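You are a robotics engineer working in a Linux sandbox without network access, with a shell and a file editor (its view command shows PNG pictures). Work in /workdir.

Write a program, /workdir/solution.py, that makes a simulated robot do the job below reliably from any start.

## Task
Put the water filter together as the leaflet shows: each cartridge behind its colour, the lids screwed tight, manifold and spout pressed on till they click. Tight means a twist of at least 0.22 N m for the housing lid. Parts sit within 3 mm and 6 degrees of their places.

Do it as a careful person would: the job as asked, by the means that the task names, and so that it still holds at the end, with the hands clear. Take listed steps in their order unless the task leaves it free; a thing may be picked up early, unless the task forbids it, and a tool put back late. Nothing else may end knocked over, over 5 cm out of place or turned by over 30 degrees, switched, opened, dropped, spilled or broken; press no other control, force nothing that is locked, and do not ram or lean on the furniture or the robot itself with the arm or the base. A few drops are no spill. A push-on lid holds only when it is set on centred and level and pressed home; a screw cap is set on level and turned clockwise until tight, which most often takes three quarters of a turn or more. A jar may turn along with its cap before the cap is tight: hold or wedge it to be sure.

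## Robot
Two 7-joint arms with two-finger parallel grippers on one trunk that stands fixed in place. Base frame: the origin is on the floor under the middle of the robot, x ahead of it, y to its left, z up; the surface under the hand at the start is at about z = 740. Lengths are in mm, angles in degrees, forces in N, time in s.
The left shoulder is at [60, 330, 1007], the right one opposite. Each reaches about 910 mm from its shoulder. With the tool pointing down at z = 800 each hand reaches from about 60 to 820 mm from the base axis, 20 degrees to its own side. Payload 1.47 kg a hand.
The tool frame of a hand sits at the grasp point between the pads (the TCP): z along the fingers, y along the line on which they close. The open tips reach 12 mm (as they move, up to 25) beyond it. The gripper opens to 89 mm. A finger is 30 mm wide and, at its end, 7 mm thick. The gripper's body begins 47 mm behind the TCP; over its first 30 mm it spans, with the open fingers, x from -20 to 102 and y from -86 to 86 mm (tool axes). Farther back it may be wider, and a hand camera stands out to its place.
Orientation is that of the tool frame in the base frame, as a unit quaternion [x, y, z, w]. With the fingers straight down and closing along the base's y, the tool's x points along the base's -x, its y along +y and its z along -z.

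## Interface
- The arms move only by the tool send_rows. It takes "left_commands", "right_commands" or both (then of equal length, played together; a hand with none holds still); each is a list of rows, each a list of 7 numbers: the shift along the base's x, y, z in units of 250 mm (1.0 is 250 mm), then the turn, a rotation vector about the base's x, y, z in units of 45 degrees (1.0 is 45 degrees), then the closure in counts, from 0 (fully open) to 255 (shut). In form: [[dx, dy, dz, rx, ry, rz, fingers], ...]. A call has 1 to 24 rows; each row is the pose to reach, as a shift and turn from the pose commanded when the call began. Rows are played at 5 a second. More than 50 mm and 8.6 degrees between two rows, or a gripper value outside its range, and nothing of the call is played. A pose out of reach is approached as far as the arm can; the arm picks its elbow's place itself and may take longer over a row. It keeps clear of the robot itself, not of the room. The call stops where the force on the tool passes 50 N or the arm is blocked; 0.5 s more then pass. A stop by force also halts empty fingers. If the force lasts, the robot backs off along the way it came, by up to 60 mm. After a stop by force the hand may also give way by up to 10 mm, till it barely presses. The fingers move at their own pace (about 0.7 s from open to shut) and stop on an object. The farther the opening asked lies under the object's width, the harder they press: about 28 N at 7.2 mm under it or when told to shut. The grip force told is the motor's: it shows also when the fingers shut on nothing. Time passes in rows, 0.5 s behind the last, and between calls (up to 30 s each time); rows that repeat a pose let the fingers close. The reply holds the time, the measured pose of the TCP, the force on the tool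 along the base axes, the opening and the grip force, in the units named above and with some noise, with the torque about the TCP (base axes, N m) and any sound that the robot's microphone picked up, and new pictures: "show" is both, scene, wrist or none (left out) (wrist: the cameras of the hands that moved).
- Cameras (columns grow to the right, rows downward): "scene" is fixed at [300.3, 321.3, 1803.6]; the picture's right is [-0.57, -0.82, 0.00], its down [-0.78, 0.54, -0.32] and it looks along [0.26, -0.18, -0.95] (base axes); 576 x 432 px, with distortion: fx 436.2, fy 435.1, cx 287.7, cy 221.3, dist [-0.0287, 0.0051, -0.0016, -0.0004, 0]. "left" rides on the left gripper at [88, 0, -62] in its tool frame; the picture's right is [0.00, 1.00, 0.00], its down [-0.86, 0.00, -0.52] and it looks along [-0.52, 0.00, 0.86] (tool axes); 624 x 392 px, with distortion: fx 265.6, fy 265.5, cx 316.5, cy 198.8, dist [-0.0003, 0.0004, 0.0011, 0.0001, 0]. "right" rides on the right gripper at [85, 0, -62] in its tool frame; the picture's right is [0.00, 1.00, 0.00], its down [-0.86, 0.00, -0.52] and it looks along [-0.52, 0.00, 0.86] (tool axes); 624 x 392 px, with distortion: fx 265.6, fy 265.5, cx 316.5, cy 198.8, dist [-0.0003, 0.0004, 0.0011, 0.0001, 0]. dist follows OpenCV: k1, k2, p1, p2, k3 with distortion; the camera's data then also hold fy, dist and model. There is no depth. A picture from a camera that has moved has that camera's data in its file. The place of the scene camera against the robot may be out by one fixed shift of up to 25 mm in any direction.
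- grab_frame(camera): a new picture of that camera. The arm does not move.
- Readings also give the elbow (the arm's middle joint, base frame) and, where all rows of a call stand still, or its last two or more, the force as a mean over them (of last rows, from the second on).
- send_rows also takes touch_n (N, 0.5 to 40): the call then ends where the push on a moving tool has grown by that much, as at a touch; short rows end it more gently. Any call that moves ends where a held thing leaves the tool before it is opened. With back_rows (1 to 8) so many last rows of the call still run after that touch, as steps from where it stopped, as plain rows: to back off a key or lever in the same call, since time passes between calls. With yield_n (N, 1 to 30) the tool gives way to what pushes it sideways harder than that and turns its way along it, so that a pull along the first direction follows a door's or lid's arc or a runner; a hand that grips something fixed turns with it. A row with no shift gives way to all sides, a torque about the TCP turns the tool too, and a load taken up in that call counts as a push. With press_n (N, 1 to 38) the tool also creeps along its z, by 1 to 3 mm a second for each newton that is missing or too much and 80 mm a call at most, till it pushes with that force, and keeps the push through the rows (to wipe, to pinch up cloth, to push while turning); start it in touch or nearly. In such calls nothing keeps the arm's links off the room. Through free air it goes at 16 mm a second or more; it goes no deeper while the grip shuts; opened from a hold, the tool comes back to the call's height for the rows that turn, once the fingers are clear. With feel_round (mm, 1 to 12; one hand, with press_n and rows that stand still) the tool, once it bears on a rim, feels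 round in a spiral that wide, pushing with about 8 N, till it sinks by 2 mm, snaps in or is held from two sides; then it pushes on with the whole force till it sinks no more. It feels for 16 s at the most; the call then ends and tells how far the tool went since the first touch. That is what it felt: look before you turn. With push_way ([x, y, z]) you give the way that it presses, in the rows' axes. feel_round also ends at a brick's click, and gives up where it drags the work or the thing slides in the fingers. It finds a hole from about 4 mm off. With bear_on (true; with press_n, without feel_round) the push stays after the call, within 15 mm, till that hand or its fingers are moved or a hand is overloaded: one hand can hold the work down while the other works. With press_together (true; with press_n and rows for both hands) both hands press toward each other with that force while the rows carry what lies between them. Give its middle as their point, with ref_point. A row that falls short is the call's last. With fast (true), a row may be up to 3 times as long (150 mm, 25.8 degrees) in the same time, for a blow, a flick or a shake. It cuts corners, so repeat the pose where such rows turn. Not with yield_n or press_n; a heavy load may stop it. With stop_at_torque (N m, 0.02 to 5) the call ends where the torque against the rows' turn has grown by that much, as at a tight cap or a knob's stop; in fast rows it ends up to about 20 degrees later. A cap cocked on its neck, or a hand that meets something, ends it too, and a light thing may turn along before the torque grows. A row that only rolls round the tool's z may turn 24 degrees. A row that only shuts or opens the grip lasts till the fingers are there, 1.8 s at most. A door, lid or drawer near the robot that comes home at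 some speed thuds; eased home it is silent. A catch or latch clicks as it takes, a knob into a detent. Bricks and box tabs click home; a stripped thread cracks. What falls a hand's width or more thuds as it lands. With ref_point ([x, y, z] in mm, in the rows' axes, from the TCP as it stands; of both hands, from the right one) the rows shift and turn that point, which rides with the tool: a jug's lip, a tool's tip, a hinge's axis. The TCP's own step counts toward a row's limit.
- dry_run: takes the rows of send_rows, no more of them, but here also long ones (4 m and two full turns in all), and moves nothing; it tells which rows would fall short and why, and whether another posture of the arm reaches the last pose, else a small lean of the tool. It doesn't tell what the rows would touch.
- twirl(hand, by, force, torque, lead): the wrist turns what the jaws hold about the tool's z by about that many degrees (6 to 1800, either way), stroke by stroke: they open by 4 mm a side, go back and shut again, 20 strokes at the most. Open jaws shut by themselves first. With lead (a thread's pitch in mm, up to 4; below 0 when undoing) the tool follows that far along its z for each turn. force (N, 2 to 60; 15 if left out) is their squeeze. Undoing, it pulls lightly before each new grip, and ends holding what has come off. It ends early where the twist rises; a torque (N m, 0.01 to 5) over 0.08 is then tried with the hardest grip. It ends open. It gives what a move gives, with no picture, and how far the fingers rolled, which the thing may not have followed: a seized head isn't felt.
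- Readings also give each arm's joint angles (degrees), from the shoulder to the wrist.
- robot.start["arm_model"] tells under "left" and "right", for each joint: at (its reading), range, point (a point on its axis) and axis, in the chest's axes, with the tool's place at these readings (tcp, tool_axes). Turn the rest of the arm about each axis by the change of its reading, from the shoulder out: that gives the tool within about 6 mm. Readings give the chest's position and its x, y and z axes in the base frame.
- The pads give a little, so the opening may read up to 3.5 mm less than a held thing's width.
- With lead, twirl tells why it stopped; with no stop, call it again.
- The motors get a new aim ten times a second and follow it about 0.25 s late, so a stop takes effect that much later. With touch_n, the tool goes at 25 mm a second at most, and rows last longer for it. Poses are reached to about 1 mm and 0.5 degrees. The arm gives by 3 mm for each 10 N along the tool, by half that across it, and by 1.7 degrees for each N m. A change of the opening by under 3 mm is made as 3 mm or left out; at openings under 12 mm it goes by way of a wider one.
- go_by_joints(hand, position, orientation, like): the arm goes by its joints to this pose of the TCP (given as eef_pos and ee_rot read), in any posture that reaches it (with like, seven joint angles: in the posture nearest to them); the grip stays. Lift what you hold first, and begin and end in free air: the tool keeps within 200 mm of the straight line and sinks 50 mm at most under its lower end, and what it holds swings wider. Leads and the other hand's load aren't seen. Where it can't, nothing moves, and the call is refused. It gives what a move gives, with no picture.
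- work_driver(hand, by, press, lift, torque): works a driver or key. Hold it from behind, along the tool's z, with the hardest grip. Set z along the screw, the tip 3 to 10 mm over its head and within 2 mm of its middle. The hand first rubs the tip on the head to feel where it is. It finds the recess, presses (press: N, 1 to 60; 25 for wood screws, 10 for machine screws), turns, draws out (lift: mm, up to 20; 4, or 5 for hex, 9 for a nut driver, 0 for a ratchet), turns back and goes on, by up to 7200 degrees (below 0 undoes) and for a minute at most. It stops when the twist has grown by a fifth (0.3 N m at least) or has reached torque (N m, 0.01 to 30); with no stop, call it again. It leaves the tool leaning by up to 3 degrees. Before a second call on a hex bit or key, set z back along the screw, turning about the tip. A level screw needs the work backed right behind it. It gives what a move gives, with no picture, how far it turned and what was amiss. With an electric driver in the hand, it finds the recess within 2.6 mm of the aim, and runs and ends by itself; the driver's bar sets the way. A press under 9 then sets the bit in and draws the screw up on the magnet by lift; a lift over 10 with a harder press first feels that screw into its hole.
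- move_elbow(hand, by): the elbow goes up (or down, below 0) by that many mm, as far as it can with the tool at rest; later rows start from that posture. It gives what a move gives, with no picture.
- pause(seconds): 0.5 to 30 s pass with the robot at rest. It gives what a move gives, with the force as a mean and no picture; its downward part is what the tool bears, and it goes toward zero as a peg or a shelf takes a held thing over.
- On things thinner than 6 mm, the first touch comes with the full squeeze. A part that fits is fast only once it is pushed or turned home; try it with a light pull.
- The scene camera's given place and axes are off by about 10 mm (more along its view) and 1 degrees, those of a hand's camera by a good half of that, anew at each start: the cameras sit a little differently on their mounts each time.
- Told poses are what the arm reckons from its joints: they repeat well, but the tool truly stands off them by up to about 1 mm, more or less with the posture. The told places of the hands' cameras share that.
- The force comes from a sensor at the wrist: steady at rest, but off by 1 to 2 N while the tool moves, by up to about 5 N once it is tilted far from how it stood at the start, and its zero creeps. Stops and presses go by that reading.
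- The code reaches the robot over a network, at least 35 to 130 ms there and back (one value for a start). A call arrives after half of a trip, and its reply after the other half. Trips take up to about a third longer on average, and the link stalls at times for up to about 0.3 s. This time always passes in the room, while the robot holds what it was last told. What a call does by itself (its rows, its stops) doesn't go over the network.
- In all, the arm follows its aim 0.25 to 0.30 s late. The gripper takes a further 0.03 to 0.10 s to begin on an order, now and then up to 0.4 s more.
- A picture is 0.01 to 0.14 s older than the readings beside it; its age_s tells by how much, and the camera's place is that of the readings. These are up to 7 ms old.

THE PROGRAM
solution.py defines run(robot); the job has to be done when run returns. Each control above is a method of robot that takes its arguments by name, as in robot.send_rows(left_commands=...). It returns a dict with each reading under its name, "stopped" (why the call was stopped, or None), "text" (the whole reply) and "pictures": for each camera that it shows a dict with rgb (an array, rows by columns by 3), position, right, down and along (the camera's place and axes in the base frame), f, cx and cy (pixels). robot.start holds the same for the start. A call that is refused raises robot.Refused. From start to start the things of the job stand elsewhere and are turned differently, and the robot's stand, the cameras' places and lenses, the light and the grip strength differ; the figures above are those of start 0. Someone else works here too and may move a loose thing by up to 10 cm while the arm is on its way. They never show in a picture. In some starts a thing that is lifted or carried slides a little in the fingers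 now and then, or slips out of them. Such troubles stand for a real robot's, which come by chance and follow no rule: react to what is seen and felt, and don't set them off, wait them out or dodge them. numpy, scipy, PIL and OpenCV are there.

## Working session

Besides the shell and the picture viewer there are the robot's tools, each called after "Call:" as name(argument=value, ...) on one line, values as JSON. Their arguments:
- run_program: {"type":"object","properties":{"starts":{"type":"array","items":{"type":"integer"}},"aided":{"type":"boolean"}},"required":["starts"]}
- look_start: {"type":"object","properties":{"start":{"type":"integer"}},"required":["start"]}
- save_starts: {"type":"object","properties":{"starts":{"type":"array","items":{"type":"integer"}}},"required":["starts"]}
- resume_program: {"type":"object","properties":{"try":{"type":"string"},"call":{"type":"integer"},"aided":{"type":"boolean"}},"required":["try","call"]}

Start 0 reads:
time: 0.0
left_eef_pos: [388.0, 252.2, 1097.9]
left_ee_rot: [0.0, 1.0, 0.0, -0.001]
left_ft_force: [0.0, 0.0, 0.0]
left_ft_torque: [0.0, 0.0, 0.0]
left_opening: 88.7
left_gripper_force: 0.1
left_joint angles: [40.4, -29.1, -19.9, 120.8, -9.5, 87.0, -156.6]
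left_elbow: [-3.9, 407.9, 1286.9]
right_eef_pos: [533.2, -28.6, 997.1]
right_ee_rot: [0.0, 1.0, 0.0, -0.001]
right_ft_force: [0.0, 0.0, 0.0]
right_ft_torque: [0.0, 0.0, 0.0]
right_opening: 88.7
right_gripper_force: 0.1
right_joint angles: [7.5, 19.1, 30.0, 90.2, -9.8, 73.5, -141.0]
right_elbow: [194.0, -285.7, 1269.1]
chest position: [-0.1, -0.2, 1007.0]
chest axes: [[1.0, 0.0, 0.0], [0.0, 1.0, 0.0], [0.0, 0.0, 1.0]]
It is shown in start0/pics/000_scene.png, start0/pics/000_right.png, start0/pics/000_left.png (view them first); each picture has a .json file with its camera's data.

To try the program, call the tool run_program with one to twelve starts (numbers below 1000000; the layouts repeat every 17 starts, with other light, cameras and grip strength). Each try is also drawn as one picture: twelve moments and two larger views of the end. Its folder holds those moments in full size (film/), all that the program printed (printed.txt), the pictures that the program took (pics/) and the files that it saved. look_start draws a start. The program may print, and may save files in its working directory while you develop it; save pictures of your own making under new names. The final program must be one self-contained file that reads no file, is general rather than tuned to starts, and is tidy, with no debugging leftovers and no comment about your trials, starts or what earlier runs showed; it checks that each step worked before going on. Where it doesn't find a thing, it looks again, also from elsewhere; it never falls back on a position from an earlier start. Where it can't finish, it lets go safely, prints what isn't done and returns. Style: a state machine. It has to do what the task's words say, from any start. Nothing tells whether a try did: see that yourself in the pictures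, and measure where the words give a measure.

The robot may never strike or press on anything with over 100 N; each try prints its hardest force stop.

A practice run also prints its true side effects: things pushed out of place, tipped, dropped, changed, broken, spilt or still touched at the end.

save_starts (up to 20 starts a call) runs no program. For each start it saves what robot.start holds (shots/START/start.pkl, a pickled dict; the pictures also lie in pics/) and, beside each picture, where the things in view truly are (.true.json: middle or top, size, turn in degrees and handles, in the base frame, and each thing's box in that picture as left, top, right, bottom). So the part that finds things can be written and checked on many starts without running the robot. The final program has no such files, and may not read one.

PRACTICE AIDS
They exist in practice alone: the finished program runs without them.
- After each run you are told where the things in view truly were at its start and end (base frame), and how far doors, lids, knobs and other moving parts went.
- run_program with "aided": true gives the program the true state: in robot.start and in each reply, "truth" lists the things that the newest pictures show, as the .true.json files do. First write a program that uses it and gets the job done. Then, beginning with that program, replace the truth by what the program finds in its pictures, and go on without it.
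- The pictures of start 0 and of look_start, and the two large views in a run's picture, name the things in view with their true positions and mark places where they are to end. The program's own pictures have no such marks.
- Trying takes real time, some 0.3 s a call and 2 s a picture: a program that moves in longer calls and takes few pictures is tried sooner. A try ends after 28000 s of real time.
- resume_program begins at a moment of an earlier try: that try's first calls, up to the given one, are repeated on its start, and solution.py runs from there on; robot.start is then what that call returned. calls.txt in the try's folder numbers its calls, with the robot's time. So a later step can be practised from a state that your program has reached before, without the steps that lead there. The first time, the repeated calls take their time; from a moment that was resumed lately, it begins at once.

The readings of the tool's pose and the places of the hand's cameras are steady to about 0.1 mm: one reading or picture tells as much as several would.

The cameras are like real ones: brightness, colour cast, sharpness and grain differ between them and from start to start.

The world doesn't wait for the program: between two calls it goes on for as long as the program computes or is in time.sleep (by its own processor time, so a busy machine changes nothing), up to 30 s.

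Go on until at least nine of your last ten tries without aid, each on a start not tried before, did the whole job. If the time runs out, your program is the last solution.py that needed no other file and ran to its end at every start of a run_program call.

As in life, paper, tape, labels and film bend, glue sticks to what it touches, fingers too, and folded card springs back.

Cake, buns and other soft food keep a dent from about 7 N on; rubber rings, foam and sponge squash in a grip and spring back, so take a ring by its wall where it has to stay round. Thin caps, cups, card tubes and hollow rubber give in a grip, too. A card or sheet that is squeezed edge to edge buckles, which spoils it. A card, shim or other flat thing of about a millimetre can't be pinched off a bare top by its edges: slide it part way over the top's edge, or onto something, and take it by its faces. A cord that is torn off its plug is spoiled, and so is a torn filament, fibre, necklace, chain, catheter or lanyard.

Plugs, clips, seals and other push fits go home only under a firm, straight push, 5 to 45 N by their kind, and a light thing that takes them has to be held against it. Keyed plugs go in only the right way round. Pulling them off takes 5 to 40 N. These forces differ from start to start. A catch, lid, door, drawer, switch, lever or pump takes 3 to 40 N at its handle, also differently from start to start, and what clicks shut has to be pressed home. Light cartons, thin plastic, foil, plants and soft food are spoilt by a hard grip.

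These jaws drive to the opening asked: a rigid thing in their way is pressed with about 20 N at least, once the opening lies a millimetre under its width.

```bash
cd /workdir; ls -laR . | head -50; cat start0/pics/*.json; nproc; free -g; python3 -c "import sys, numpy, scipy, cv2; print(sys.version, numpy.__version__, scipy.__version__, cv2.__version__)"; pip list 2>/dev/null
```

```text
.:
total 16
drwxr-xr-x  4 agent agent 4096 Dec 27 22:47 .
drwxr-xr-x 22 root  root  4096 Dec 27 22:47 ..
drwxr-xr-x  2 agent agent 4096 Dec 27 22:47 pics
drwxr-xr-x  3 agent agent 4096 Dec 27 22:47 start0

./pics:
total 8
drwxr-xr-x 2 agent agent 4096 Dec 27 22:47 .
drwxr-xr-x 4 agent agent 4096 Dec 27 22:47 ..

./start0:
total 12
drwxr-xr-x 3 agent agent 4096 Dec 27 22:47 .
drwxr-xr-x 4 agent agent 4096 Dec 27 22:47 ..
drwxr-xr-x 2 agent agent 4096 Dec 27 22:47 pics

./start0/pics:
total 1104
drwxr-xr-x 2 agent agent   4096 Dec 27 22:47 .
drwxr-xr-x 3 agent agent   4096 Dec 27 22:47 ..
-rw-r--r-- 1 agent agent    270 Jan  1  1970 000_left.json
-rw-r--r-- 1 agent agent 369707 Jan  1  1970 000_left.png
-rw-r--r-- 1 agent agent    271 Jan  1  1970 000_right.json
-rw-r--r-- 1 agent agent 386211 Jan  1  1970 000_right.png
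-rw-r--r-- 1 agent agent    277 Jan  1  1970 000_scene.json
-rw-r--r-- 1 agent agent 346702 Jan  1  1970 000_scene.png
{"position": [299.9, 251.4, 1160.2], "right": [0.0001, 1.0, 0.0002], "down": [0.8562, -0.0002, 0.5166], "along": [0.5166, 0.0001, -0.8562], "f": 265.6, "cx": 316.5, "cy": 198.8, "fy": 265.5, "dist": [-0.0003, 0.0004, 0.0011, 0.0001, 0], "model": "radial", "age_s": 0.03}{"position": [446.8, -28.1, 1059.4], "right": [0.0003, 1.0, 0.0003], "down": [0.8564, -0.0004, 0.5162], "along": [0.5162, 0.0001, -0.8564], "f": 265.6, "cx": 316.5, "cy": 198.8, "fy": 265.5, "dist": [-0.0003, 0.0004, 0.0011, 0.0001, 0], "model": "radial", "age_s": 0.037}{"position": [300.3, 321.3, 1803.6], "right": [-0.5739, -0.8189, 0.0], "down": [-0.7761, 0.5439, -0.3191], "along": [0.2613, -0.1831, -0.9477], "f": 436.2, "cx": 287.7, "cy": 221.3, "fy": 435.1, "dist": [-0.0287, 0.0051, -0.0016, -0.0004, 0], "model": "radial", "age_s": 0.067}2
               total        used        free      shared  buff/cache   available
Mem:               3           0           3           0           0           3
Swap:              0           0           0
3.13.15 (main, Aug  5 2026, 12:25:43) [GCC 15.3.0] 2.3.5 1.16.1 4.12.0
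```

View /workdir/start0/pics/000_scene.png

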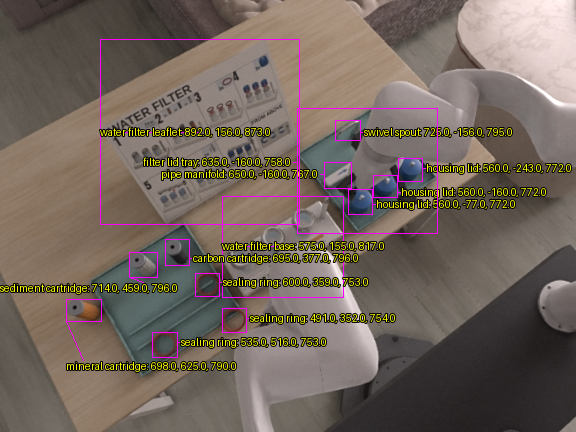

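View /workdir/start0/pics/000_right.png

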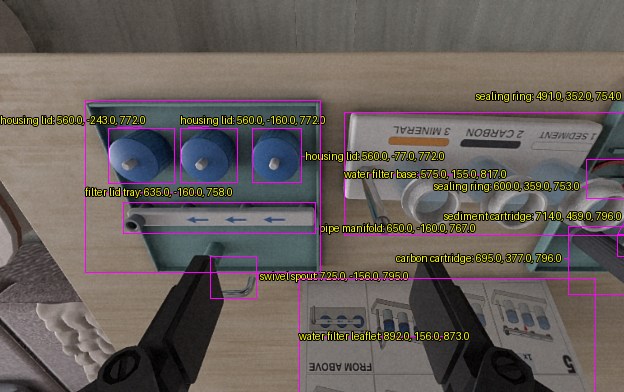

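View /workdir/start0/pics/000_left.png

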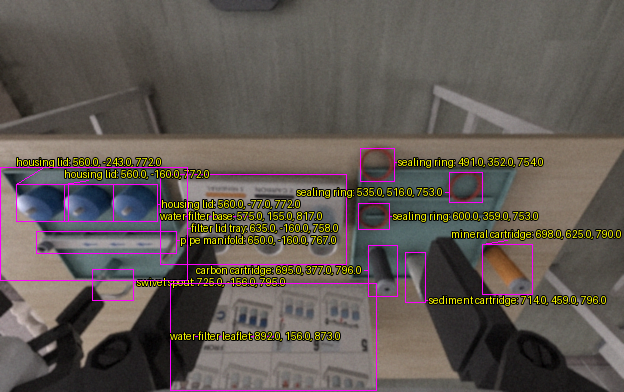

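Call:
save_starts(starts=[0,1,2,3,4,5,6,7,8,9,10,11,12,13,14,15,16])

```text
shots/0: start.pkl, pics/000_scene.true.json, pics/000_right.true.json, pics/000_left.true.json
shots/1: start.pkl, pics/000_scene.true.json, pics/000_right.true.json, pics/000_left.true.json
shots/2: start.pkl, pics/000_scene.true.json, pics/000_right.true.json, pics/000_left.true.json
shots/3: start.pkl, pics/000_scene.true.json, pics/000_right.true.json, pics/000_left.true.json
shots/4: start.pkl, pics/000_scene.true.json, pics/000_right.true.json, pics/000_left.true.json
shots/5: start.pkl, pics/000_scene.true.json, pics/000_right.true.json, pics/000_left.true.json
shots/6: start.pkl, pics/000_scene.true.json, pics/000_right.true.json, pics/000_left.true.json
shots/7: start.pkl, pics/000_scene.true.json, pics/000_right.true.json, pics/000_left.true.json
shots/8: start.pkl, pics/000_scene.true.json, pics/000_right.true.json, pics/000_left.true.json
shots/9: start.pkl, pics/000_scene.true.json, pics/000_right.true.json, pics/000_left.true.json
shots/10: start.pkl, pics/000_scene.true.json, pics/000_right.true.json, pics/000_left.true.json
shots/11: start.pkl, pics/000_scene.true.json, pics/000_right.true.json, pics/000_left.true.json
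shots/12: start.pkl, pics/000_scene.true.json, pics/000_right.true.json, pics/000_left.true.json
shots/13: start.pkl, pics/000_scene.true.json, pics/000_right.true.json, pics/000_left.true.json
shots/14: start.pkl, pics/000_scene.true.json, pics/000_right.true.json, pics/000_left.true.json
shots/15: start.pkl, pics/000_scene.true.json, pics/000_right.true.json, pics/000_left.true.json
shots/16: start.pkl, pics/000_scene.true.json, pics/000_right.true.json, pics/000_left.true.json
```

```bash
cd /workdir; ls -R shots/0; cat shots/0/pics/000_scene.true.json; echo; python3 -c "
import pickle
d=pickle.load(open('shots/0/start.pkl','rb'))
for k,v in d.items():
    if k=='pictures':
        for c,p in v.items(): print(c,{a:(b if a!='rgb' else b.shape) for a,b in p.items()})
    else: print(k,repr(v))
"
```

```text
shots/0:
pics
start.pkl

shots/0/pics:
000_left.json
000_left.png
000_left.true.json
000_right.json
000_right.png
000_right.true.json
000_scene.json
000_scene.png
000_scene.true.json
{"time_s": 0.0, "things": [{"name": "water filter base", "centre": [575.0, 155.0, 817.0], "size": [290.0, 116.0, 153.0], "yaw": -92.0, "tilt": 0, "foot_top_z": [740.0, 893.0], "box": [222, 196, 343, 297]}, {"name": "sediment cartridge", "centre": [714.0, 459.0, 796.0], "size": [37.0, 37.0, 100.0], "yaw": 179.0, "tilt": 0, "foot_top_z": [746.0, 846.0], "box": [129, 252, 157, 277]}, {"name": "sealing ring", "centre": [535.0, 516.0, 753.0], "size": [57.0, 57.0, 5.0], "yaw": -47.0, "tilt": 9, "foot_top_z": [744.0, 762.0], "box": [152, 332, 177, 357]}, {"name": "carbon cartridge", "centre": [695.0, 377.0, 796.0], "size": [37.0, 37.0, 100.0], "yaw": -90.0, "tilt": 0, "foot_top_z": [746.0, 846.0], "box": [165, 239, 189, 265]}, {"name": "sealing ring", "centre": [491.0, 352.0, 754.0], "size":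 [57.0, 57.0, 5.0], "yaw": 102.0, "tilt": 26, "foot_top_z": [737.0, 771.0], "box": [222, 308, 246, 332]}, {"name": "mineral cartridge", "centre": [698.0, 625.0, 790.0], "size": [37.0, 37.0, 100.0], "yaw": -11.0, "tilt": 0, "foot_top_z": [740.0, 840.0], "box": [66, 299, 101, 321]}, {"name": "sealing ring", "centre": [600.0, 359.0, 753.0], "size": [57.0, 57.0, 5.0], "yaw": -48.0, "tilt": 9, "foot_top_z": [744.0, 761.0], "box": [195, 273, 219, 296]}, {"name": "housing lid", "centre": [560.0, -77.0, 772.0], "size": [56.0, 56.0, 53.0], "yaw": -90.0, "tilt": 0, "foot_top_z": [746.0, 799.0], "box": [348, 189, 372, 214]}, {"name": "housing lid", "centre": [560.0, -160.0, 772.0], "size": [56.0, 56.0, 53.0], "yaw": -90.0, "tilt": 0, "foot_top_z": [746.0, 799.0], "box": [373, 175, 397, 197]}, {"name": "housing lid", "centre": [560.0, -243.0, 772.0], "size": [56.0, 56.0, 53.0], "yaw": -90.0, "tilt": 0, "foot_top_z": [746.0, 799.0], "box": [398, 158, 422, 181]}, {"name": "pipe manifold", "centre": [650.0, -160.0, 767.0], "size": [256.0, 24.0, 42.0], "yaw": -90.0, "tilt": 0, "foot_top_z": [746.0, 788.0], "box": [324, 162, 351, 188]}, {"name": "swivel spout", "centre": [725.0, -156.0, 795.0], "size": [18.0, 84.0, 99.0], "yaw": -180.0, "tilt": 1, "foot_top_z": [745.0, 845.0], "box": [335, 120, 360, 140]}, {"name": "filter lid tray", "centre": [635.0, -160.0, 758.0], "size": [270.0, 270.0, 36.0], "yaw": -90.0, "tilt": 0, "foot_top_z": [740.0, 776.0], "box": [297, 108, 437, 233]}, {"name": "water filter leaflet", "centre": [892.0, 156.0, 873.0], "size": [420.0, 193.0, 265.0], "yaw": -90.0, "tilt": 0, "foot_top_z": [740.0, 1005.0], "box": [100, 39, 299, 224]}]}
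stopped None
text 'time: 0.0\nleft_eef_pos: [388.0, 252.2, 1097.9]\nleft_ee_rot: [0.0, 1.0, 0.0, -0.001]\nleft_ft_force: [0.0, 0.0, 0.0]\nleft_ft_torque: [0.0, 0.0, 0.0]\nleft_opening: 88.7\nleft_gripper_force: 0.1\nleft_joint angles: [40.4, -29.1, -19.9, 120.8, -9.5, 87.0, -156.6]\nleft_elbow: [-3.9, 407.9, 1286.9]\nright_eef_pos: [533.2, -28.6, 997.1]\nright_ee_rot: [0.0, 1.0, 0.0, -0.001]\nright_ft_force: [0.0, 0.0, 0.0]\nright_ft_torque: [0.0, 0.0, 0.0]\nright_opening: 88.7\nright_gripper_force: 0.1\nright_joint angles: [7.5, 19.1, 30.0, 90.2, -9.8, 73.5, -141.0]\nright_elbow: [194.0, -285.7, 1269.1]\nchest position: [-0.1, -0.2, 1007.0]\nchest axes: [[1.0, 0.0, 0.0], [0.0, 1.0, 0.0], [0.0, 0.0, 1.0]]'
time 0.0
left_eef_pos [388.0, 252.2, 1097.9]
left_ee_rot [0.0, 1.0, 0.0, -0.001]
left_ft_force [0.0, 0.0, 0.0]
left_ft_torque [0.0, 0.0, 0.0]
left_opening 88.7
left_gripper_force 0.1
left_joint angles [40.4, -29.1, -19.9, 120.8, -9.5, 87.0, -156.6]
left_elbow [-3.9, 407.9, 1286.9]
right_eef_pos [533.2, -28.6, 997.1]
right_ee_rot [0.0, 1.0, 0.0, -0.001]
right_ft_force [0.0, 0.0, 0.0]
right_ft_torque [0.0, 0.0, 0.0]
right_opening 88.7
right_gripper_force 0.1
right_joint angles [7.5, 19.1, 30.0, 90.2, -9.8, 73.5, -141.0]
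right_elbow [194.0, -285.7, 1269.1]
chest position [-0.1, -0.2, 1007.0]
chest axes [[1.0, 0.0, 0.0], [0.0, 1.0, 0.0], [0.0, 0.0, 1.0]]
scene {'position': array([ 300.3,  321.3, 1803.6]), 'right': array([-0.5739, -0.8189,  0.    ]), 'down': array([-0.7761,  0.5439, -0.3191]), 'along': array([ 0.2613, -0.1831, -0.9477]), 'f': 436.2, 'cx': 287.7, 'cy': 221.3, 'fy': 435.1, 'dist': array([-0.0287,  0.0051, -0.0016, -0.0004,  0.    ]), 'model': 'radial', 'age_s': 0.067, 'rgb': (432, 576, 3)}
right {'position': array([ 446.8,  -28.1, 1059.4]), 'right': array([3.e-04, 1.e+00, 3.e-04]), 'down': array([ 8.564e-01, -4.000e-04,  5.162e-01]), 'along': array([ 5.162e-01,  1.000e-04, -8.564e-01]), 'f': 265.6, 'cx': 316.5, 'cy': 198.8, 'fy': 265.5, 'dist': array([-0.0003,  0.0004,  0.0011,  0.0001,  0.    ]), 'model': 'radial', 'age_s': 0.037, 'rgb': (392, 624, 3)}
left {'position': array([ 299.9,  251.4, 1160.2]), 'right': array([1.e-04, 1.e+00, 2.e-04]), 'down': array([ 8.562e-01, -2.000e-04,  5.166e-01]), 'along': array([ 5.166e-01,  1.000e-04, -8.562e-01]), 'f': 265.6, 'cx': 316.5, 'cy': 198.8, 'fy': 265.5, 'dist': array([-0.0003,  0.0004,  0.0011,  0.0001,  0.    ]), 'model': 'radial', 'age_s': 0.03, 'rgb': (392, 624, 3)}
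arm_model {'left': {'at': [40.4, -29.11, -19.88, 120.76, -9.47, 86.99, -156.6], 'range': [[-175.0, 175.0], [-116.0, 118.0], [-175.0, 175.0], [-3.0, 181.0], [-175.0, 175.0], [-95.0, 178.0], [-175.0, 175.0]], 'point': [[60.0, 330.0, 0.0], [60.0, 330.0, 0.0], [-48.6, 422.4, 256.0], [-4.1, 408.0, 280.0], [318.6, 282.4, 337.9], [318.6, 282.4, 337.9], [388.2, 252.2, 240.8]], 'axis': [[0.0, 0.0, -1.0], [0.6481, 0.7615, 0.0], [0.3705, -0.3153, -0.8737], [0.3833, 0.9087, -0.1654], [-0.9165, 0.3964, 0.0537], [0.3969, 0.9179, -0.0011], [0.0015, 0.0005, 1.0]], 'slides': [False, False, False, False, False, False, False], 'tcp': [388.0, 252.1, 91.0], 'tool_axes': [[-1.0, -0.0002, 0.0015], [-0.0002, 1.0, -0.0005], [-0.0015, -0.0005, -1.0]]}, 'right': {'at': [7.48, 19.1, 30.04, 90.18, -9.8, 73.49, -141.03], 'range': [[-175.0, 175.0], [-116.0, 118.0], [-175.0, 175.0], [-3.0, 181.0], [-175.0, 175.0], [-95.0, 178.0], [-175.0, 175.0]], 'point': [[60.0, -330.0, 0.0], [60.0, -330.0, 0.0], [155.1, -317.5, 276.9], [194.2, -285.9, 262.0], [474.7, -76.0, 237.1], [474.7, -76.0, 237.1], [533.6, -28.3, 140.0]], 'axis': [[0.0, 0.0, 1.0], [-0.1302, 0.9915, 0.0], [0.3244, 0.0426, 0.945], [-0.5817, 0.7967, 0.1638], [0.7449, 0.6027, -0.2862], [-0.6288, 0.7775, 0.0007], [-0.0021, -0.0008, -1.0]], 'slides': [False, False, False, False, False, False, False], 'tcp': [533.2, -28.4, -9.8], 'tool_axes': [[-1.0, 0.0, 0.0021], [0.0, 1.0, -0.0008], [-0.0021, -0.0008, -1.0]]}}
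```

```bash
cd /workdir; python3 -c "
import json,pickle
for s in range(17):
    th={}
    for c in ['scene','left','right']:
        for t in json.load(open(f'shots/{s}/pics/000_{c}.true.json'))['things']:
            th[(t['name'],tuple(t['centre']))]=t
    d=pickle.load(open(f'shots/{s}/start.pkl','rb'))
    print('---',s,d['left_eef_pos'],d['right_eef_pos'],d['chest position'],d['scene']['position'])
    for k in sorted(th):
        t=th[k]; print('  ',t['name'][:20].ljust(20),[int(x) for x in t['centre']],[int(x) for x in t['size']],int(t['yaw']),t['tilt'],[int(x) for x in t['foot_top_z']])
"
```

```text
Traceback (most recent call last):
  File "<string>", line 9, in <module>
    print('---',s,d['left_eef_pos'],d['right_eef_pos'],d['chest position'],d['scene']['position'])
                                                                           ~^^^^^^^^^
KeyError: 'scene'
```

```bash
cd /workdir; mkdir -p tmp; python3 -c "
import pickle,numpy as np,cv2
ims=[pickle.load(open(f'shots/{s}/start.pkl','rb'))['scene']['rgb'] for s in range(17)]
for k in range(3):
    sub=ims[k*6:k*6+6]
    while len(sub)<6: sub.append(np.zeros_like(ims[0]))
    m=np.vstack([np.hstack(sub[:3]),np.hstack(sub[3:])])
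    cv2.imwrite(f'tmp/scene{k}.png',m[:,:,::-1])
"
```

```text
Traceback (most recent call last):
  File "<string>", line 3, in <module>
    ims=[pickle.load(open(f'shots/{s}/start.pkl','rb'))['scene']['rgb'] for s in range(17)]
         ~~~~~~~~~~~~~~~~~~~~~~~~~~~~~~~~~~~~~~~~~~~~~~^^^^^^^^^
KeyError: 'scene'
```

View /workdir/tmp/scene0.png

```text
The path /workdir/tmp/scene0.png does not exist. Please provide a valid path.
```

```bash
cd /workdir; python3 -c "
import json,pickle
for s in range(17):
    th={}
    for c in ['scene','left','right']:
        for t in json.load(open(f'shots/{s}/pics/000_{c}.true.json'))['things']:
            th[(t['name'],tuple(t['centre']))]=t
    d=pickle.load(open(f'shots/{s}/start.pkl','rb'))
    print('---',s,d['left_eef_pos'],d['right_eef_pos'],d['chest position'],d['pictures']['scene']['position'])
    for k in sorted(th):
        t=th[k]; print('  ',t['name'][:17],*[int(x) for x in t['centre']],'|',int(t['yaw']),t['tilt'], *( [int(x) for x in t['size']] if s<3 else []))
"
```

```text
--- 0 [388.0, 252.2, 1097.9] [533.2, -28.6, 997.1] [-0.1, -0.2, 1007.0] [ 300.3  321.3 1803.6]
   carbon cartridge 695 377 796 | -90 0 37 37 100
   filter lid tray 635 -160 758 | -90 0 270 270 36
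   housing lid 560 -243 772 | -90 0 56 56 53
   housing lid 560 -160 772 | -90 0 56 56 53
   housing lid 560 -77 772 | -90 0 56 56 53
   mineral cartridge 698 625 790 | -11 0 37 37 100
   pipe manifold 650 -160 767 | -90 0 256 24 42
   sealing ring 491 352 754 | 102 26 57 57 5
   sealing ring 535 516 753 | -47 9 57 57 5
   sealing ring 600 359 753 | -48 9 57 57 5
   sediment cartridg 714 459 796 | 179 0 37 37 100
   swivel spout 725 -156 795 | -180 1 18 84 99
   water filter base 575 155 817 | -92 0 290 116 153
   water filter leaf 892 156 873 | -90 0 420 193 265
--- 1 [322.0, 633.0, 1006.1] [440.2, -141.9, 1026.8] [-0.1, 0.0, 1006.8] [ 118.3   64.8 2201.7]
   carbon cartridge 645 227 796 | -90 0 37 37 100
   filter lid tray 561 -309 758 | -88 0 270 270 36
   housing lid 483 -229 772 | -88 0 56 56 53
   housing lid 486 -312 772 | -88 0 56 56 53
   housing lid 489 -395 772 | -88 0 56 56 53
   mineral cartridge 645 393 796 | -90 0 37 37 100
   pipe manifold 576 -308 767 | -88 0 256 24 42
   sealing ring 442 142 742 | 10 0 57 57 5
   sealing ring 617 479 742 | 15 0 57 57 5
   sealing ring 714 402 758 | -147 20 57 57 5
   sediment cartridg 645 310 796 | -90 0 37 37 100
   swivel spout 650 -302 795 | -178 1 18 84 99
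   water filter base 570 -1 817 | -82 0 290 116 153
--- 2 [426.3, 181.8, 1014.2] [450.5, -108.7, 1018.8] [-0.1, -0.0, 1007.0] [ -33.4 1192.9 1351.8]
   carbon cartridge 605 295 796 | 25 0 37 37 100
   cartridge tray 535 360 748 | -90 0 270 270 16
   filter lid tray 535 -260 758 | -90 0 270 270 36
   housing lid 460 -260 772 | -90 0 56 56 53
   housing lid 460 -177 772 | -90 0 56 56 53
   housing lid 474 -354 772 | 149 0 56 56 53
   mineral cartridge 595 443 796 | -90 0 37 37 100
   pipe manifold 550 -260 767 | -90 0 256 24 42
   sealing ring 393 414 755 | -104 28 57 57 5
   sealing ring 630 213 753 | 170 24 57 57 5
   sealing ring 660 496 753 | -169 23 57 57 5
   sediment cartridg 595 360 796 | -90 0 37 37 100
   swivel spout 625 -256 795 | -180 1 18 84 99
   water filter base 499 55 817 | -91 0 290 116 153
   water filter leaf 798 73 873 | -87 0 420 193 265
--- 3 [432.6, 471.9, 1028.9] [390.3, -30.4, 1060.5] [-0.0, -0.1, 1006.7] [ 171.6  559.  2119. ]
   carbon cartridge 628 365 796 | 31 0
   cartridge tray 585 460 748 | -90 0
   filter lid tray 582 -165 758 | -89 0
   housing lid 489 -89 772 | 84 0
   housing lid 507 -166 772 | -89 0
   housing lid 508 -249 772 | -89 0
   mineral cartridge 645 543 796 | -90 0
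   pipe manifold 597 -164 767 | -89 0
   sealing ring 501 584 758 | -178 3
   sealing ring 636 635 742 | 162 0
   sealing ring 763 517 742 | -46 0
   sediment cartridg 632 481 796 | -70 0
   swivel spout 672 -159 795 | -179 1
   water filter base 572 159 817 | -94 0
--- 4 [398.4, 236.0, 1066.5] [369.0, -131.1, 1077.0] [-0.2, 0.2, 1007.0] [ 293.9  228.  1817.7]
   carbon cartridge 642 247 796 | 162 0
   cartridge tray 568 357 748 | -91 0
   filter lid tray 579 -263 758 | -91 0
   housing lid 503 -345 772 | -91 0
   housing lid 504 -262 772 | -91 0
   housing lid 506 -179 772 | -91 0
   mineral cartridge 630 438 796 | -91 0
   pipe manifold 594 -264 767 | -91 0
   sealing ring 429 348 757 | -29 31
   sealing ring 544 525 742 | -15 0
   sealing ring 734 340 742 | 173 0
   sediment cartridg 629 342 796 | -115 0
   swivel spout 669 -262 795 | 179 1
   water filter base 574 50 817 | -97 0
--- 5 [407.1, 409.2, 1065.0] [462.4, -19.6, 1042.1] [-0.1, 0.1, 1006.8] [ 298.   293.4 1845.3]
   carbon cartridge 645 427 796 | -90 0
   cartridge tray 585 510 748 | -90 0
   filter lid tray 585 -110 758 | -90 0
   housing lid 495 -212 772 | 2 0
   housing lid 510 -110 772 | -90 0
   housing lid 511 -8 772 | -20 0
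   mineral cartridge 645 593 796 | -90 0
   pipe manifold 600 -110 767 | -90 0
   sealing ring 433 354 751 | 50 17
   sealing ring 519 692 742 | -172 0
   sealing ring 574 603 753 | 101 9
   sediment cartridg 649 499 796 | -135 0
   swivel spout 675 -106 795 | -180 1
   water filter base 557 190 817 | -88 0
--- 6 [435.9, 443.3, 1102.4] [461.8, 20.4, 1059.7] [0.0, 0.0, 1007.0] [ -19.4 1163.8 1647.6]
   carbon cartridge 563 410 796 | 134 0
   cartridge tray 485 510 748 | -90 0
   filter lid tray 485 -110 758 | -90 0
   housing lid 410 -193 772 | -90 0
   housing lid 410 -110 772 | -90 0
   housing lid 437 -30 772 | -115 0
   mineral cartridge 545 593 796 | -90 0
   pipe manifold 500 -110 767 | -90 0
   sealing ring 340 274 742 | 12 0
   sealing ring 472 658 753 | 77 23
   sealing ring 487 420 748 | 75 0
   sediment cartridg 545 510 796 | -90 0
   swivel spout 575 -106 795 | -180 1
   water filter base 452 198 817 | -91 0
   water filter leaf 769 227 873 | -91 0
--- 7 [320.3, 634.8, 1032.4] [379.6, -95.9, 1066.5] [-0.1, 0.0, 1007.0] [ 156.9  -65.8 2185.9]
   carbon cartridge 662 253 796 | 45 0
   filter lid tray 585 -260 758 | -90 0
   housing lid 510 -343 772 | -90 0
   housing lid 510 -260 772 | -90 0
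   housing lid 513 -163 772 | -63 0
   mineral cartridge 646 413 796 | 18 0
   pipe manifold 600 -260 767 | -90 0
   sealing ring 434 292 752 | 74 21
   sealing ring 477 441 754 | 48 11
   sealing ring 724 355 757 | -155 31
   sediment cartridg 645 360 796 | -90 0
   swivel spout 675 -256 795 | -180 1
   water filter base 576 38 817 | -91 0
--- 8 [286.6, 660.5, 1095.3] [459.8, -46.8, 1023.3] [-0.3, 0.1, 1007.0] [ 220.4  -43.1 2228.3]
   carbon cartridge 745 327 796 | -90 0
   filter lid tray 668 -210 758 | -86 0
   housing lid 588 -132 772 | -86 0
   housing lid 594 -215 772 | -86 0
   housing lid 599 -297 772 | -86 0
   mineral cartridge 700 640 790 | -36 0
   pipe manifold 683 -209 767 | -86 0
   sealing ring 717 516 754 | 79 11
   sealing ring 829 500 754 | -73 26
   sealing ring 845 398 751 | 77 17
   sediment cartridg 730 445 796 | 35 0
   swivel spout 758 -200 795 | -176 1
   water filter base 631 99 817 | -94 0
--- 9 [461.0, 392.4, 999.7] [462.5, 5.2, 1068.9] [-0.0, -0.1, 1007.1] [  56.3  526.9 2078.6]
   carbon cartridge 543 377 796 | -89 0
   cartridge tray 482 459 748 | -89 0
   filter lid tray 473 -160 758 | -94 0
   housing lid 392 -238 772 | -94 0
   housing lid 398 -155 772 | -94 0
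   housing lid 404 -72 772 | -94 0
   mineral cartridge 535 549 796 | -72 0
   pipe manifold 488 -161 767 | -94 0
   sealing ring 361 364 756 | 141 16
   sealing ring 363 465 755 | 149 14
   sealing ring 457 566 758 | 89 2
   sediment cartridg 523 465 796 | 18 0
   swivel spout 563 -162 795 | 176 1
   water filter base 435 160 817 | -90 0
   water filter leaf 748 163 873 | -94 0
--- 10 [429.1, 475.6, 1033.4] [462.1, -24.0, 1061.2] [-0.1, -0.1, 1007.1] [ 105.2   18.4 1790. ]
   carbon cartridge 544 412 796 | 139 0
   cartridge tray 485 510 748 | -90 0
   filter lid tray 465 -101 758 | -93 0
   housing lid 385 -181 772 | -93 0
   housing lid 390 -98 772 | -93 0
   housing lid 410 -23 772 | -79 0
   mineral cartridge 478 735 790 | 116 0
   pipe manifold 479 -102 767 | -93 0
   sealing ring 391 498 754 | -55 10
   sealing ring 558 569 748 | 70 0
   sealing ring 630 460 754 | 167 26
   sediment cartridg 559 484 796 | 111 0
   swivel spout 554 -102 795 | 177 1
   water filter base 476 207 817 | -88 0
   water filter leaf 747 183 873 | -88 0
--- 11 [402.4, 351.3, 1031.8] [558.7, -16.0, 1000.6] [0.0, -0.0, 1007.1] [  83.2  410.4 2135.4]
   carbon cartridge 600 351 796 | -45 0
   cartridge tray 535 410 748 | -90 0
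   filter lid tray 525 -214 758 | -90 0
   housing lid 450 -297 772 | -90 0
   housing lid 450 -214 772 | -90 0
   housing lid 451 -131 772 | -90 0
   mineral cartridge 466 612 790 | -116 0
   pipe manifold 540 -214 767 | -90 0
   sealing ring 421 438 755 | 91 13
   sealing ring 633 223 742 | 26 0
   sealing ring 679 538 752 | -128 20
   sediment cartridg 580 440 796 | -62 0
   swivel spout 615 -210 795 | -180 1
   water filter base 496 101 817 | -97 0
   water filter leaf 794 108 873 | -87 0
--- 12 [288.1, 659.6, 1071.0] [459.8, -54.0, 1044.4] [-0.1, 0.0, 1007.1] [ 240.4  270.4 1859.9]
   carbon cartridge 616 312 796 | -92 0
   filter lid tray 577 -216 758 | -90 0
   housing lid 520 -304 772 | 94 0
   housing lid 521 -224 772 | 94 0
   housing lid 526 -127 772 | -108 0
   mineral cartridge 766 473 790 | -174 0
   pipe manifold 592 -216 767 | -90 0
   sealing ring 428 201 742 | -173 0
   sealing ring 456 393 753 | -74 9
   sealing ring 730 393 742 | 75 0
   sediment cartridg 630 441 796 | -7 0
   swivel spout 667 -211 795 | -179 1
   water filter base 561 95 817 | -90 0
--- 13 [344.8, 611.6, 1062.3] [426.4, -180.9, 1063.9] [0.0, 0.0, 1007.0] [ 391.7  310.2 1866.4]
   carbon cartridge 695 277 796 | -90 0
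   filter lid tray 616 -259 758 | -84 0
   housing lid 533 -184 772 | -84 0
   housing lid 542 -266 772 | -84 0
   housing lid 550 -349 772 | -84 0
   mineral cartridge 691 471 796 | -98 0
   pipe manifold 631 -257 767 | -84 0
   sealing ring 606 533 742 | -12 0
   sealing ring 712 52 742 | 103 0
   sealing ring 804 370 742 | 51 0
   sediment cartridg 679 361 796 | -93 0
   swivel spout 705 -246 795 | -174 1
   water filter base 591 56 817 | -87 0
--- 14 [473.9, 248.2, 1002.7] [432.4, -165.0, 1042.2] [-0.1, -0.2, 1007.3] [  88.6    2.6 1792.1]
   carbon cartridge 595 227 796 | -90 0
   cartridge tray 535 310 748 | -90 0
   filter lid tray 518 -311 758 | -95 0
   housing lid 443 -305 772 | -95 0
   housing lid 450 -392 772 | 81 0
   housing lid 450 -222 772 | -95 0
   mineral cartridge 526 527 790 | -96 0
   pipe manifold 533 -312 767 | -95 0
   sealing ring 390 134 742 | 137 0
   sealing ring 390 373 754 | 84 25
   sealing ring 469 356 755 | -157 14
   sediment cartridg 577 308 796 | 31 0
   swivel spout 608 -314 795 | 176 1
   water filter base 526 10 817 | -88 0
--- 15 [400.0, 412.2, 1048.8] [461.0, -45.8, 1106.8] [-0.1, -0.0, 1007.3] [ 318.   228.9 1828.9]
   carbon cartridge 629 443 796 | 92 0
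   cartridge tray 585 510 748 | -90 0
   filter lid tray 585 -110 758 | -90 0
   housing lid 510 -110 772 | -90 0
   housing lid 534 -198 772 | 127 0
   housing lid 536 -13 772 | 121 0
   mineral cartridge 645 593 796 | -90 0
   pipe manifold 600 -110 767 | -90 0
   sealing ring 432 353 742 | 158 0
   sealing ring 499 500 755 | 13 13
   sealing ring 513 658 753 | 134 23
   sediment cartridg 627 541 796 | -81 0
   swivel spout 675 -106 795 | -180 1
   water filter base 561 197 817 | -93 0
--- 16 [400.3, 232.3, 1105.5] [437.8, -151.2, 1066.5] [-0.1, -0.1, 1007.3] [ -14.3 -311.5 1549.6]
   carbon cartridge 614 305 796 | 123 0
   cartridge tray 535 410 748 | -90 0
   filter lid tray 528 -190 758 | -92 0
   housing lid 451 -271 772 | -92 0
   housing lid 453 -188 772 | -92 0
   housing lid 455 -105 772 | -92 0
   mineral cartridge 614 461 796 | -96 0
   pipe manifold 543 -191 767 | -92 0
   sealing ring 444 413 754 | -129 11
   sealing ring 490 570 751 | -61 17
   sealing ring 623 180 742 | 117 0
   sediment cartridg 595 410 796 | -90 0
   swivel spout 618 -189 795 | 179 1
   water filter base 497 112 817 | -90 0
```

```bash
cd /workdir; mkdir -p tmp; python3 -c "
import pickle,numpy as np,cv2
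ims=[pickle.load(open(f'shots/{s}/start.pkl','rb'))['pictures']['scene']['rgb'] for s in range(17)]
for k in range(3):
    sub=ims[k*6:k*6+6]
    while len(sub)<6: sub.append(np.zeros_like(ims[0]))
    m=np.vstack([np.hstack(sub[:3]),np.hstack(sub[3:])])
    cv2.imwrite(f'tmp/scene{k}.png',m[:,:,::-1])
"
```

```text
(no output)
```

View /workdir/tmp/scene0.png

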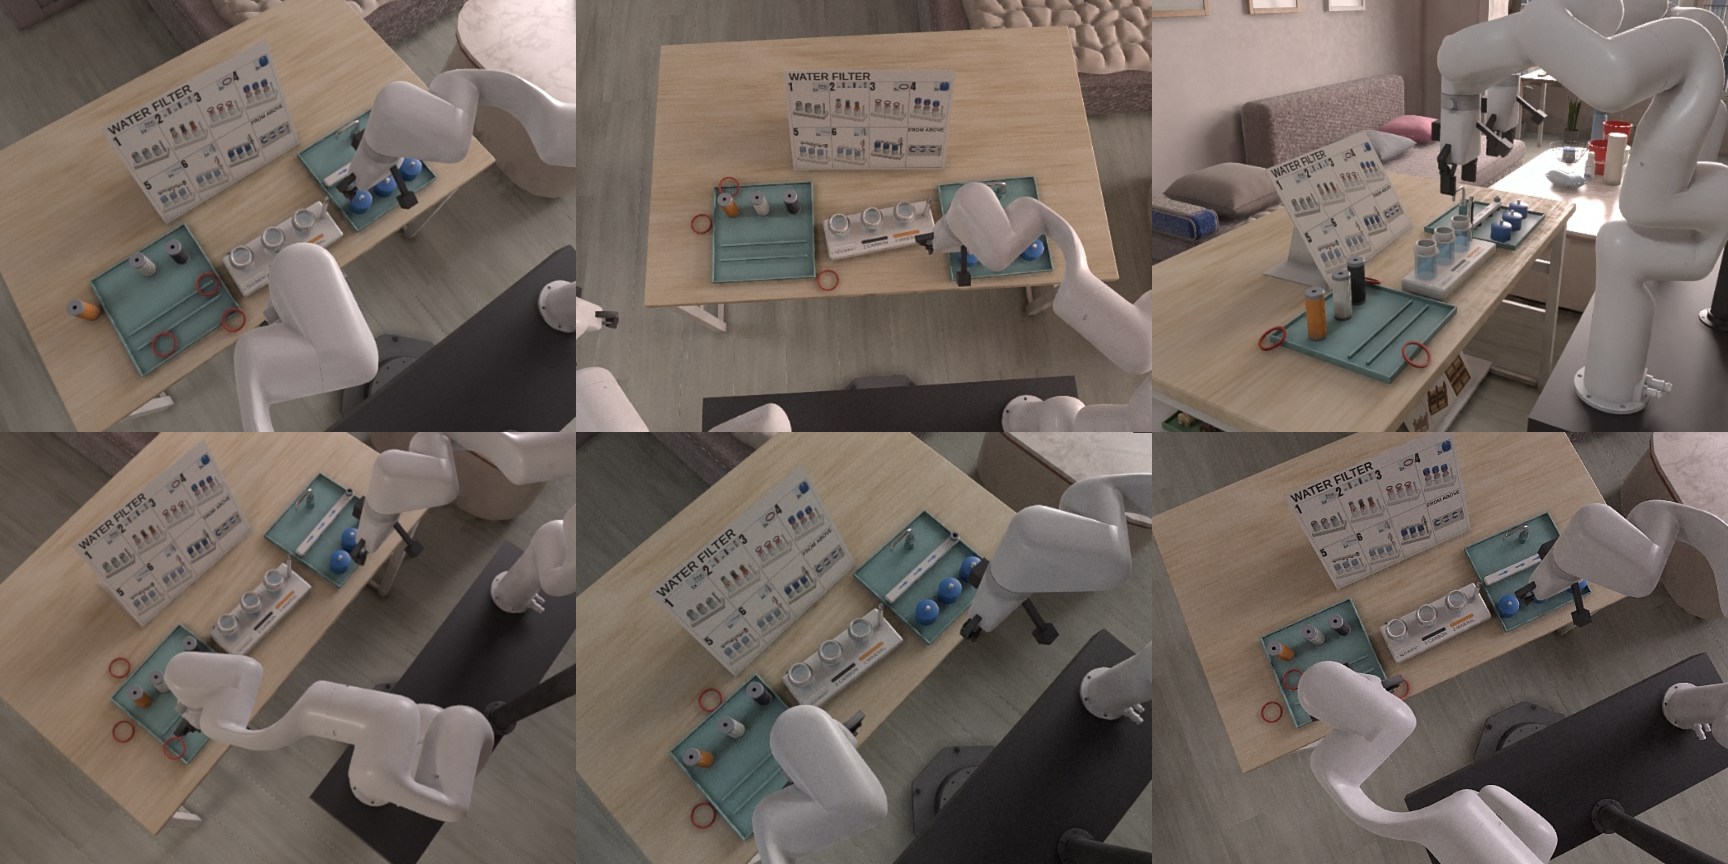

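```bash
cd /workdir; cat > lib0.py <<'EOF'
import numpy as np, cv2, math, pickle, os
from scipy.spatial.transform import Rotation as Rot

DOWN = Rot.from_quat([0, 1, 0, 0])
def down(yaw=0.0, pitch=0.0, roll=0.0):
    return Rot.from_euler('z', yaw, degrees=True) * Rot.from_euler('y', -pitch, degrees=True) * Rot.from_euler('x', roll, degrees=True) * DOWN

class Bot:
    def __init__(s, robot):
        s.r = robot; s.last = robot.start; s.grip = {'left': 0, 'right': 0}; s.n = 0
        s.state = dict(robot.start)
    def upd(s, r):
        s.last = r; s.state.update(r); return r
    def pos(s, h): return np.array(s.state[h + '_eef_pos'], float)
    def rot(s, h): return Rot.from_quat(s.state[h + '_ee_rot'])
    def move(s, h, p=None, R=None, grip=None, step=45, astep=8, hold=0, **kw):
        p0, R0 = s.pos(h), s.rot(h)
        p = p0 if p is None else np.array(p, float)
        R = R0 if R is None else R
        if grip is not None: s.grip[h] = grip
        d = p - p0; rv = (R * R0.inv()).as_rotvec(degrees=True)
        n = max(1, int(math.ceil(max(np.linalg.norm(d) / step, np.linalg.norm(rv) / astep))))
        if n + hold > 24:
            f = 20 / n
            s.move(h, p0 + d * f, Rot.from_rotvec(rv * f, degrees=True) * R0, step=step * 1.01, astep=astep * 1.01)
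            return s.move(h, p, R, step=step, astep=astep, hold=hold, **kw)
        rows = [list(d * k / n / 250) + list(rv * k / n / 45) + [s.grip[h]] for k in range(1, n + 1)]
        rows += [rows[-1]] * hold
        r = s.upd(s.r.send_rows(**{h + '_commands': [[float(x) for x in q] for q in rows]}, **kw))
        if r['stopped']: print('STOP', h, r['stopped'])
        return r
    def snap(s, cam, name):
        r = s.r.grab_frame(camera=cam)
        pic = r['pictures'][cam]
        d = dict(pic); d['truth'] = r.get('truth')
        if cam != 'scene':
            d['tcp'] = s.pos(cam); d['quat'] = s.rot(cam).as_quat()
        pickle.dump(d, open(name + '.pkl', 'wb'))
        return pic
def cam_pose(h, eye, R):
    return np.array(eye) - R.apply([88 if h == 'left' else 85, 0, -62])
EOF
cat > main0.py <<'EOF'
def run(robot):
    print(os.getcwd(), os.listdir('.'), os.path.exists('/workdir/lib0.py'))
    b = Bot(robot)
    print(robot.start.keys())
    R = down(0, 35)
    r = b.move('left', cam_pose('left', [640, 156, 1030], R), R)
    print(r['text']); print(r.keys())
    b.snap('left', 'leaf_all')
    for i, (y, z, x) in enumerate([(300, 1000, 760), (200, 1000, 760), (100, 1000, 760), (10, 1000, 760)]):
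        r = b.move('left', cam_pose('left', [x - 30, y, z + 10], down(0, 30)), down(0, 30))
        print(b.pos('left'))
        b.snap('left', f'leaf_{i}')
    r = b.move('left', [450, 400, 1050], down())
    r = b.move('right', [560, 140, 1000], down())
    b.snap('right', 'base_a')
    r = b.move('right', [480, 140, 930], down(0, 25))
    b.snap('right', 'base_b')
    r = b.move('right', [600, -160, 930], down(0, 0))
    b.snap('right', 'tray_a')
    r = b.move('right', [640, -160, 880], down(0, 15))
    b.snap('right', 'tray_b')
    r = b.move('left', [620, 430, 930], down(0, 0))
    b.snap('left', 'ltray_a')
    print(b.r.grab_frame(camera='scene')['text'])
EOF
cat lib0.py main0.py > solution.py
```

```text
(no output)
```

Call:
run_program(starts=[0], aided=true)

```text
start 0: the program ran to its end; ended at 26 s after 22 calls; force stops 0; side effects: none; picture: runs/002_start0/film.png
truly, at the start (base frame, mm): water filter base middle [575.0, 155.0, 817.0], turned -92.0 degrees; sediment cartridge middle [714.0, 459.0, 796.0], turned 179.0 degrees; sealing ring middle [535.0, 516.0, 753.0], turned -47.0 degrees; carbon cartridge middle [695.0, 377.0, 796.0], turned -90.0 degrees; sealing ring middle [491.0, 352.0, 754.0], turned 102.0 degrees; mineral cartridge middle [698.0, 625.0, 790.0], turned -11.0 degrees; sealing ring middle [600.0, 359.0, 753.0], turned -48.0 degrees; housing lid middle [560.0, -77.0, 772.0], turned -90.0 degrees; housing lid middle [560.0, -160.0, 772.0], turned -90.0 degrees; housing lid middle [560.0, -243.0, 772.0], turned -90.0 degrees; pipe manifold middle [650.0, -160.0, 767.0], turned -90.0 degrees; swivel spout middle [725.0, -156.0, 795.0], turned -180.0 degrees; filter lid tray middle [635.0, -160.0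, 758.0], turned -90.0 degrees; water filter leaflet middle [892.0, 156.0, 873.0], turned -90.0 degrees
truly, at the end (base frame, mm): water filter base middle [575.0, 155.0, 817.0], turned -92.0 degrees; sediment cartridge middle [714.0, 459.0, 796.0], turned 179.0 degrees; sealing ring middle [535.0, 516.0, 753.0], turned -47.0 degrees; carbon cartridge middle [695.0, 377.0, 796.0], turned -90.0 degrees; sealing ring middle [491.0, 352.0, 754.0], turned 102.0 degrees; mineral cartridge middle [698.0, 625.0, 790.0], turned -11.0 degrees; sealing ring middle [600.0, 359.0, 753.0], turned -48.0 degrees; housing lid middle [560.0, -77.0, 772.0], turned -90.0 degrees; housing lid middle [560.0, -160.0, 772.0], turned -90.0 degrees; housing lid middle [560.0, -243.0, 772.0], turned -90.0 degrees; pipe manifold middle [650.0, -160.0, 767.0], turned -90.0 degrees; swivel spout middle [725.0, -156.0, 795.0], turned -180.0 degrees; filter lid tray middle [635.0, -160.0, 758.0], turned -90.0 degrees; cartridge tray middle [635.0, 460.0, 748.0], turned -90.0 degrees; water filter leaflet middle [892.0, 156.0, 873.0], turned -90.0 degrees
/workdir/runs/002_start0 ['.link', 'solution.py', 'printed.txt', 'pics'] True
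dict_keys(['stopped', 'text', 'time', 'left_eef_pos', 'left_ee_rot', 'left_ft_force', 'left_ft_torque', 'left_opening', 'left_gripper_force', 'left_joint angles', 'left_elbow', 'right_eef_pos', 'right_ee_rot', 'right_ft_force', 'right_ft_torque', 'right_opening', 'right_gripper_force', 'right_joint angles', 'right_elbow', 'chest position', 'chest axes', 'truth', 'pictures', 'arm_model'])
time: 2.7
left_eef_pos: [747.3, 155.8, 1030.0]
left_ee_rot: [-0.001, 0.953, 0.0, 0.301]
left_ft_force: [-0.3, 0.0, 0.2]
left_ft_torque: [0.01, -0.02, -0.01]
left_opening: 88.7
left_gripper_force: 0.2
left_joint angles: [34.4, 24.7, -22.3, 90.2, -0.8, 32.8, -162.7]
left_elbow: [208.8, 252.2, 1253.0]
right_eef_pos: [533.4, -28.8, 997.1]
right_ee_rot: [0.0, 1.0, 0.0, -0.001]
right_ft_force: [0.0, 0.1, 0.0]
right_ft_torque: [-0.01, 0.01, -0.01]
right_opening: 88.7
right_gripper_force: 0.1
right_joint angles: [7.5, 19.1, 30.0, 90.2, -9.8, 73.5, -141.0]
right_elbow: [194.0, -285.7, 1269.1]
left joints allow a turn about the tool's z of: [20.0, -360.0]
chest position: [-0.1, -0.2, 1007.0]
chest axes: [[1.0, -0.0001, 0.0], [0.0001, 1.0, 0.0], [0.0, 0.0, 1.0]]
dict_keys(['stopped', 'text', 'time', 'left_eef_pos', 'left_ee_rot', 'left_ft_force', 'left_ft_torque', 'left_opening', 'left_gripper_force', 'left_joint angles', 'left_elbow', 'right_eef_pos', 'right_ee_rot', 'right_ft_force', 'right_ft_torque', 'right_opening', 'right_gripper_force', 'right_joint angles', 'right_elbow', "left joints allow a turn about the tool's z of", 'chest position', 'chest axes', 'truth', 'pictures'])
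[ 837.6  298.8 1001.1]
[837.4 201.8 999.5]
[836.3 100.2 999.9]
[836.3 100.2 999.8]
taken
```

```bash
cd /workdir; ls runs/002_start0 runs/002_start0/pics; cat runs/002_start0/calls.txt | cut -c1-200 | head -30; cat > show.py <<'EOF'
import sys,pickle,cv2,numpy as np
# usage: show.py out scale cols file[:x0,y0,x1,y1] ...
out,sc,cols=sys.argv[1],float(sys.argv[2]),int(sys.argv[3]); ims=[]
for a in sys.argv[4:]:
    f,*c=a.split(':')
    im=pickle.load(open(f,'rb'))['rgb'][:,:,::-1] if f.endswith('pkl') else cv2.imread(f)
    if c and c[0]:
        x0,y0,x1,y1=map(int,c[0].split(',')); im=im[y0:y1,x0:x1]
    if len(c)>1: im=im[::-1,::-1]
    ims.append(cv2.resize(np.ascontiguousarray(im),None,fx=sc,fy=sc,interpolation=cv2.INTER_CUBIC if sc>1 else cv2.INTER_AREA))
H=max(i.shape[0] for i in ims);W=max(i.shape[1] for i in ims)
ims=[cv2.copyMakeBorder(i,0,H-i.shape[0],0,W-i.shape[1],0) for i in ims]
while len(ims)%cols: ims.append(np.zeros_like(ims[0]))
cv2.imwrite(out,np.vstack([np.hstack(ims[i:i+cols]) for i in range(0,len(ims),cols)]))
EOF
R=runs/002_start0; python3 show.py tmp/a.png 1.5 2 $R/leaf_all.pkl::r $R/leaf_0.pkl::r $R/leaf_1.pkl::r $R/leaf_2.pkl::r
```

```text
runs/002_start0:
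base_a.pkl
base_b.pkl
calls.txt
film
film.png
leaf_0.pkl
leaf_1.pkl
leaf_2.pkl
leaf_3.pkl
leaf_all.pkl
ltray_a.pkl
pics
printed.txt
solution.py
tray_a.pkl
tray_b.pkl

runs/002_start0/pics:
000_left.json
000_left.png
000_right.json
000_right.png
000_scene.json
000_scene.png
002_left.json
002_left.png
005_left.json
005_left.png
007_left.json
007_left.png
010_left.json
010_left.png
012_left.json
012_left.png
016_right.json
016_right.png
018_right.json
018_right.png
021_right.json
021_right.png
023_right.json
023_right.png
025_left.json
025_left.png
026_scene.json
026_scene.png
1 2.7 s send_rows
2 2.9 s grab_frame
3 5.2 s send_rows
4 5.3 s grab_frame
5 7.8 s send_rows
6 7.9 s grab_frame
7 10.5 s send_rows
8 10.6 s grab_frame
9 12.3 s send_rows
10 12.4 s grab_frame
11 16.7 s send_rows
12 18.5 s send_rows
13 18.6 s grab_frame
14 20.4 s send_rows
15 20.6 s grab_frame
16 22.8 s send_rows
17 23.0 s grab_frame
18 24.1 s send_rows
19 24.2 s grab_frame
20 25.9 s send_rows
21 26.0 s grab_frame
22 26.2 s grab_frame
```

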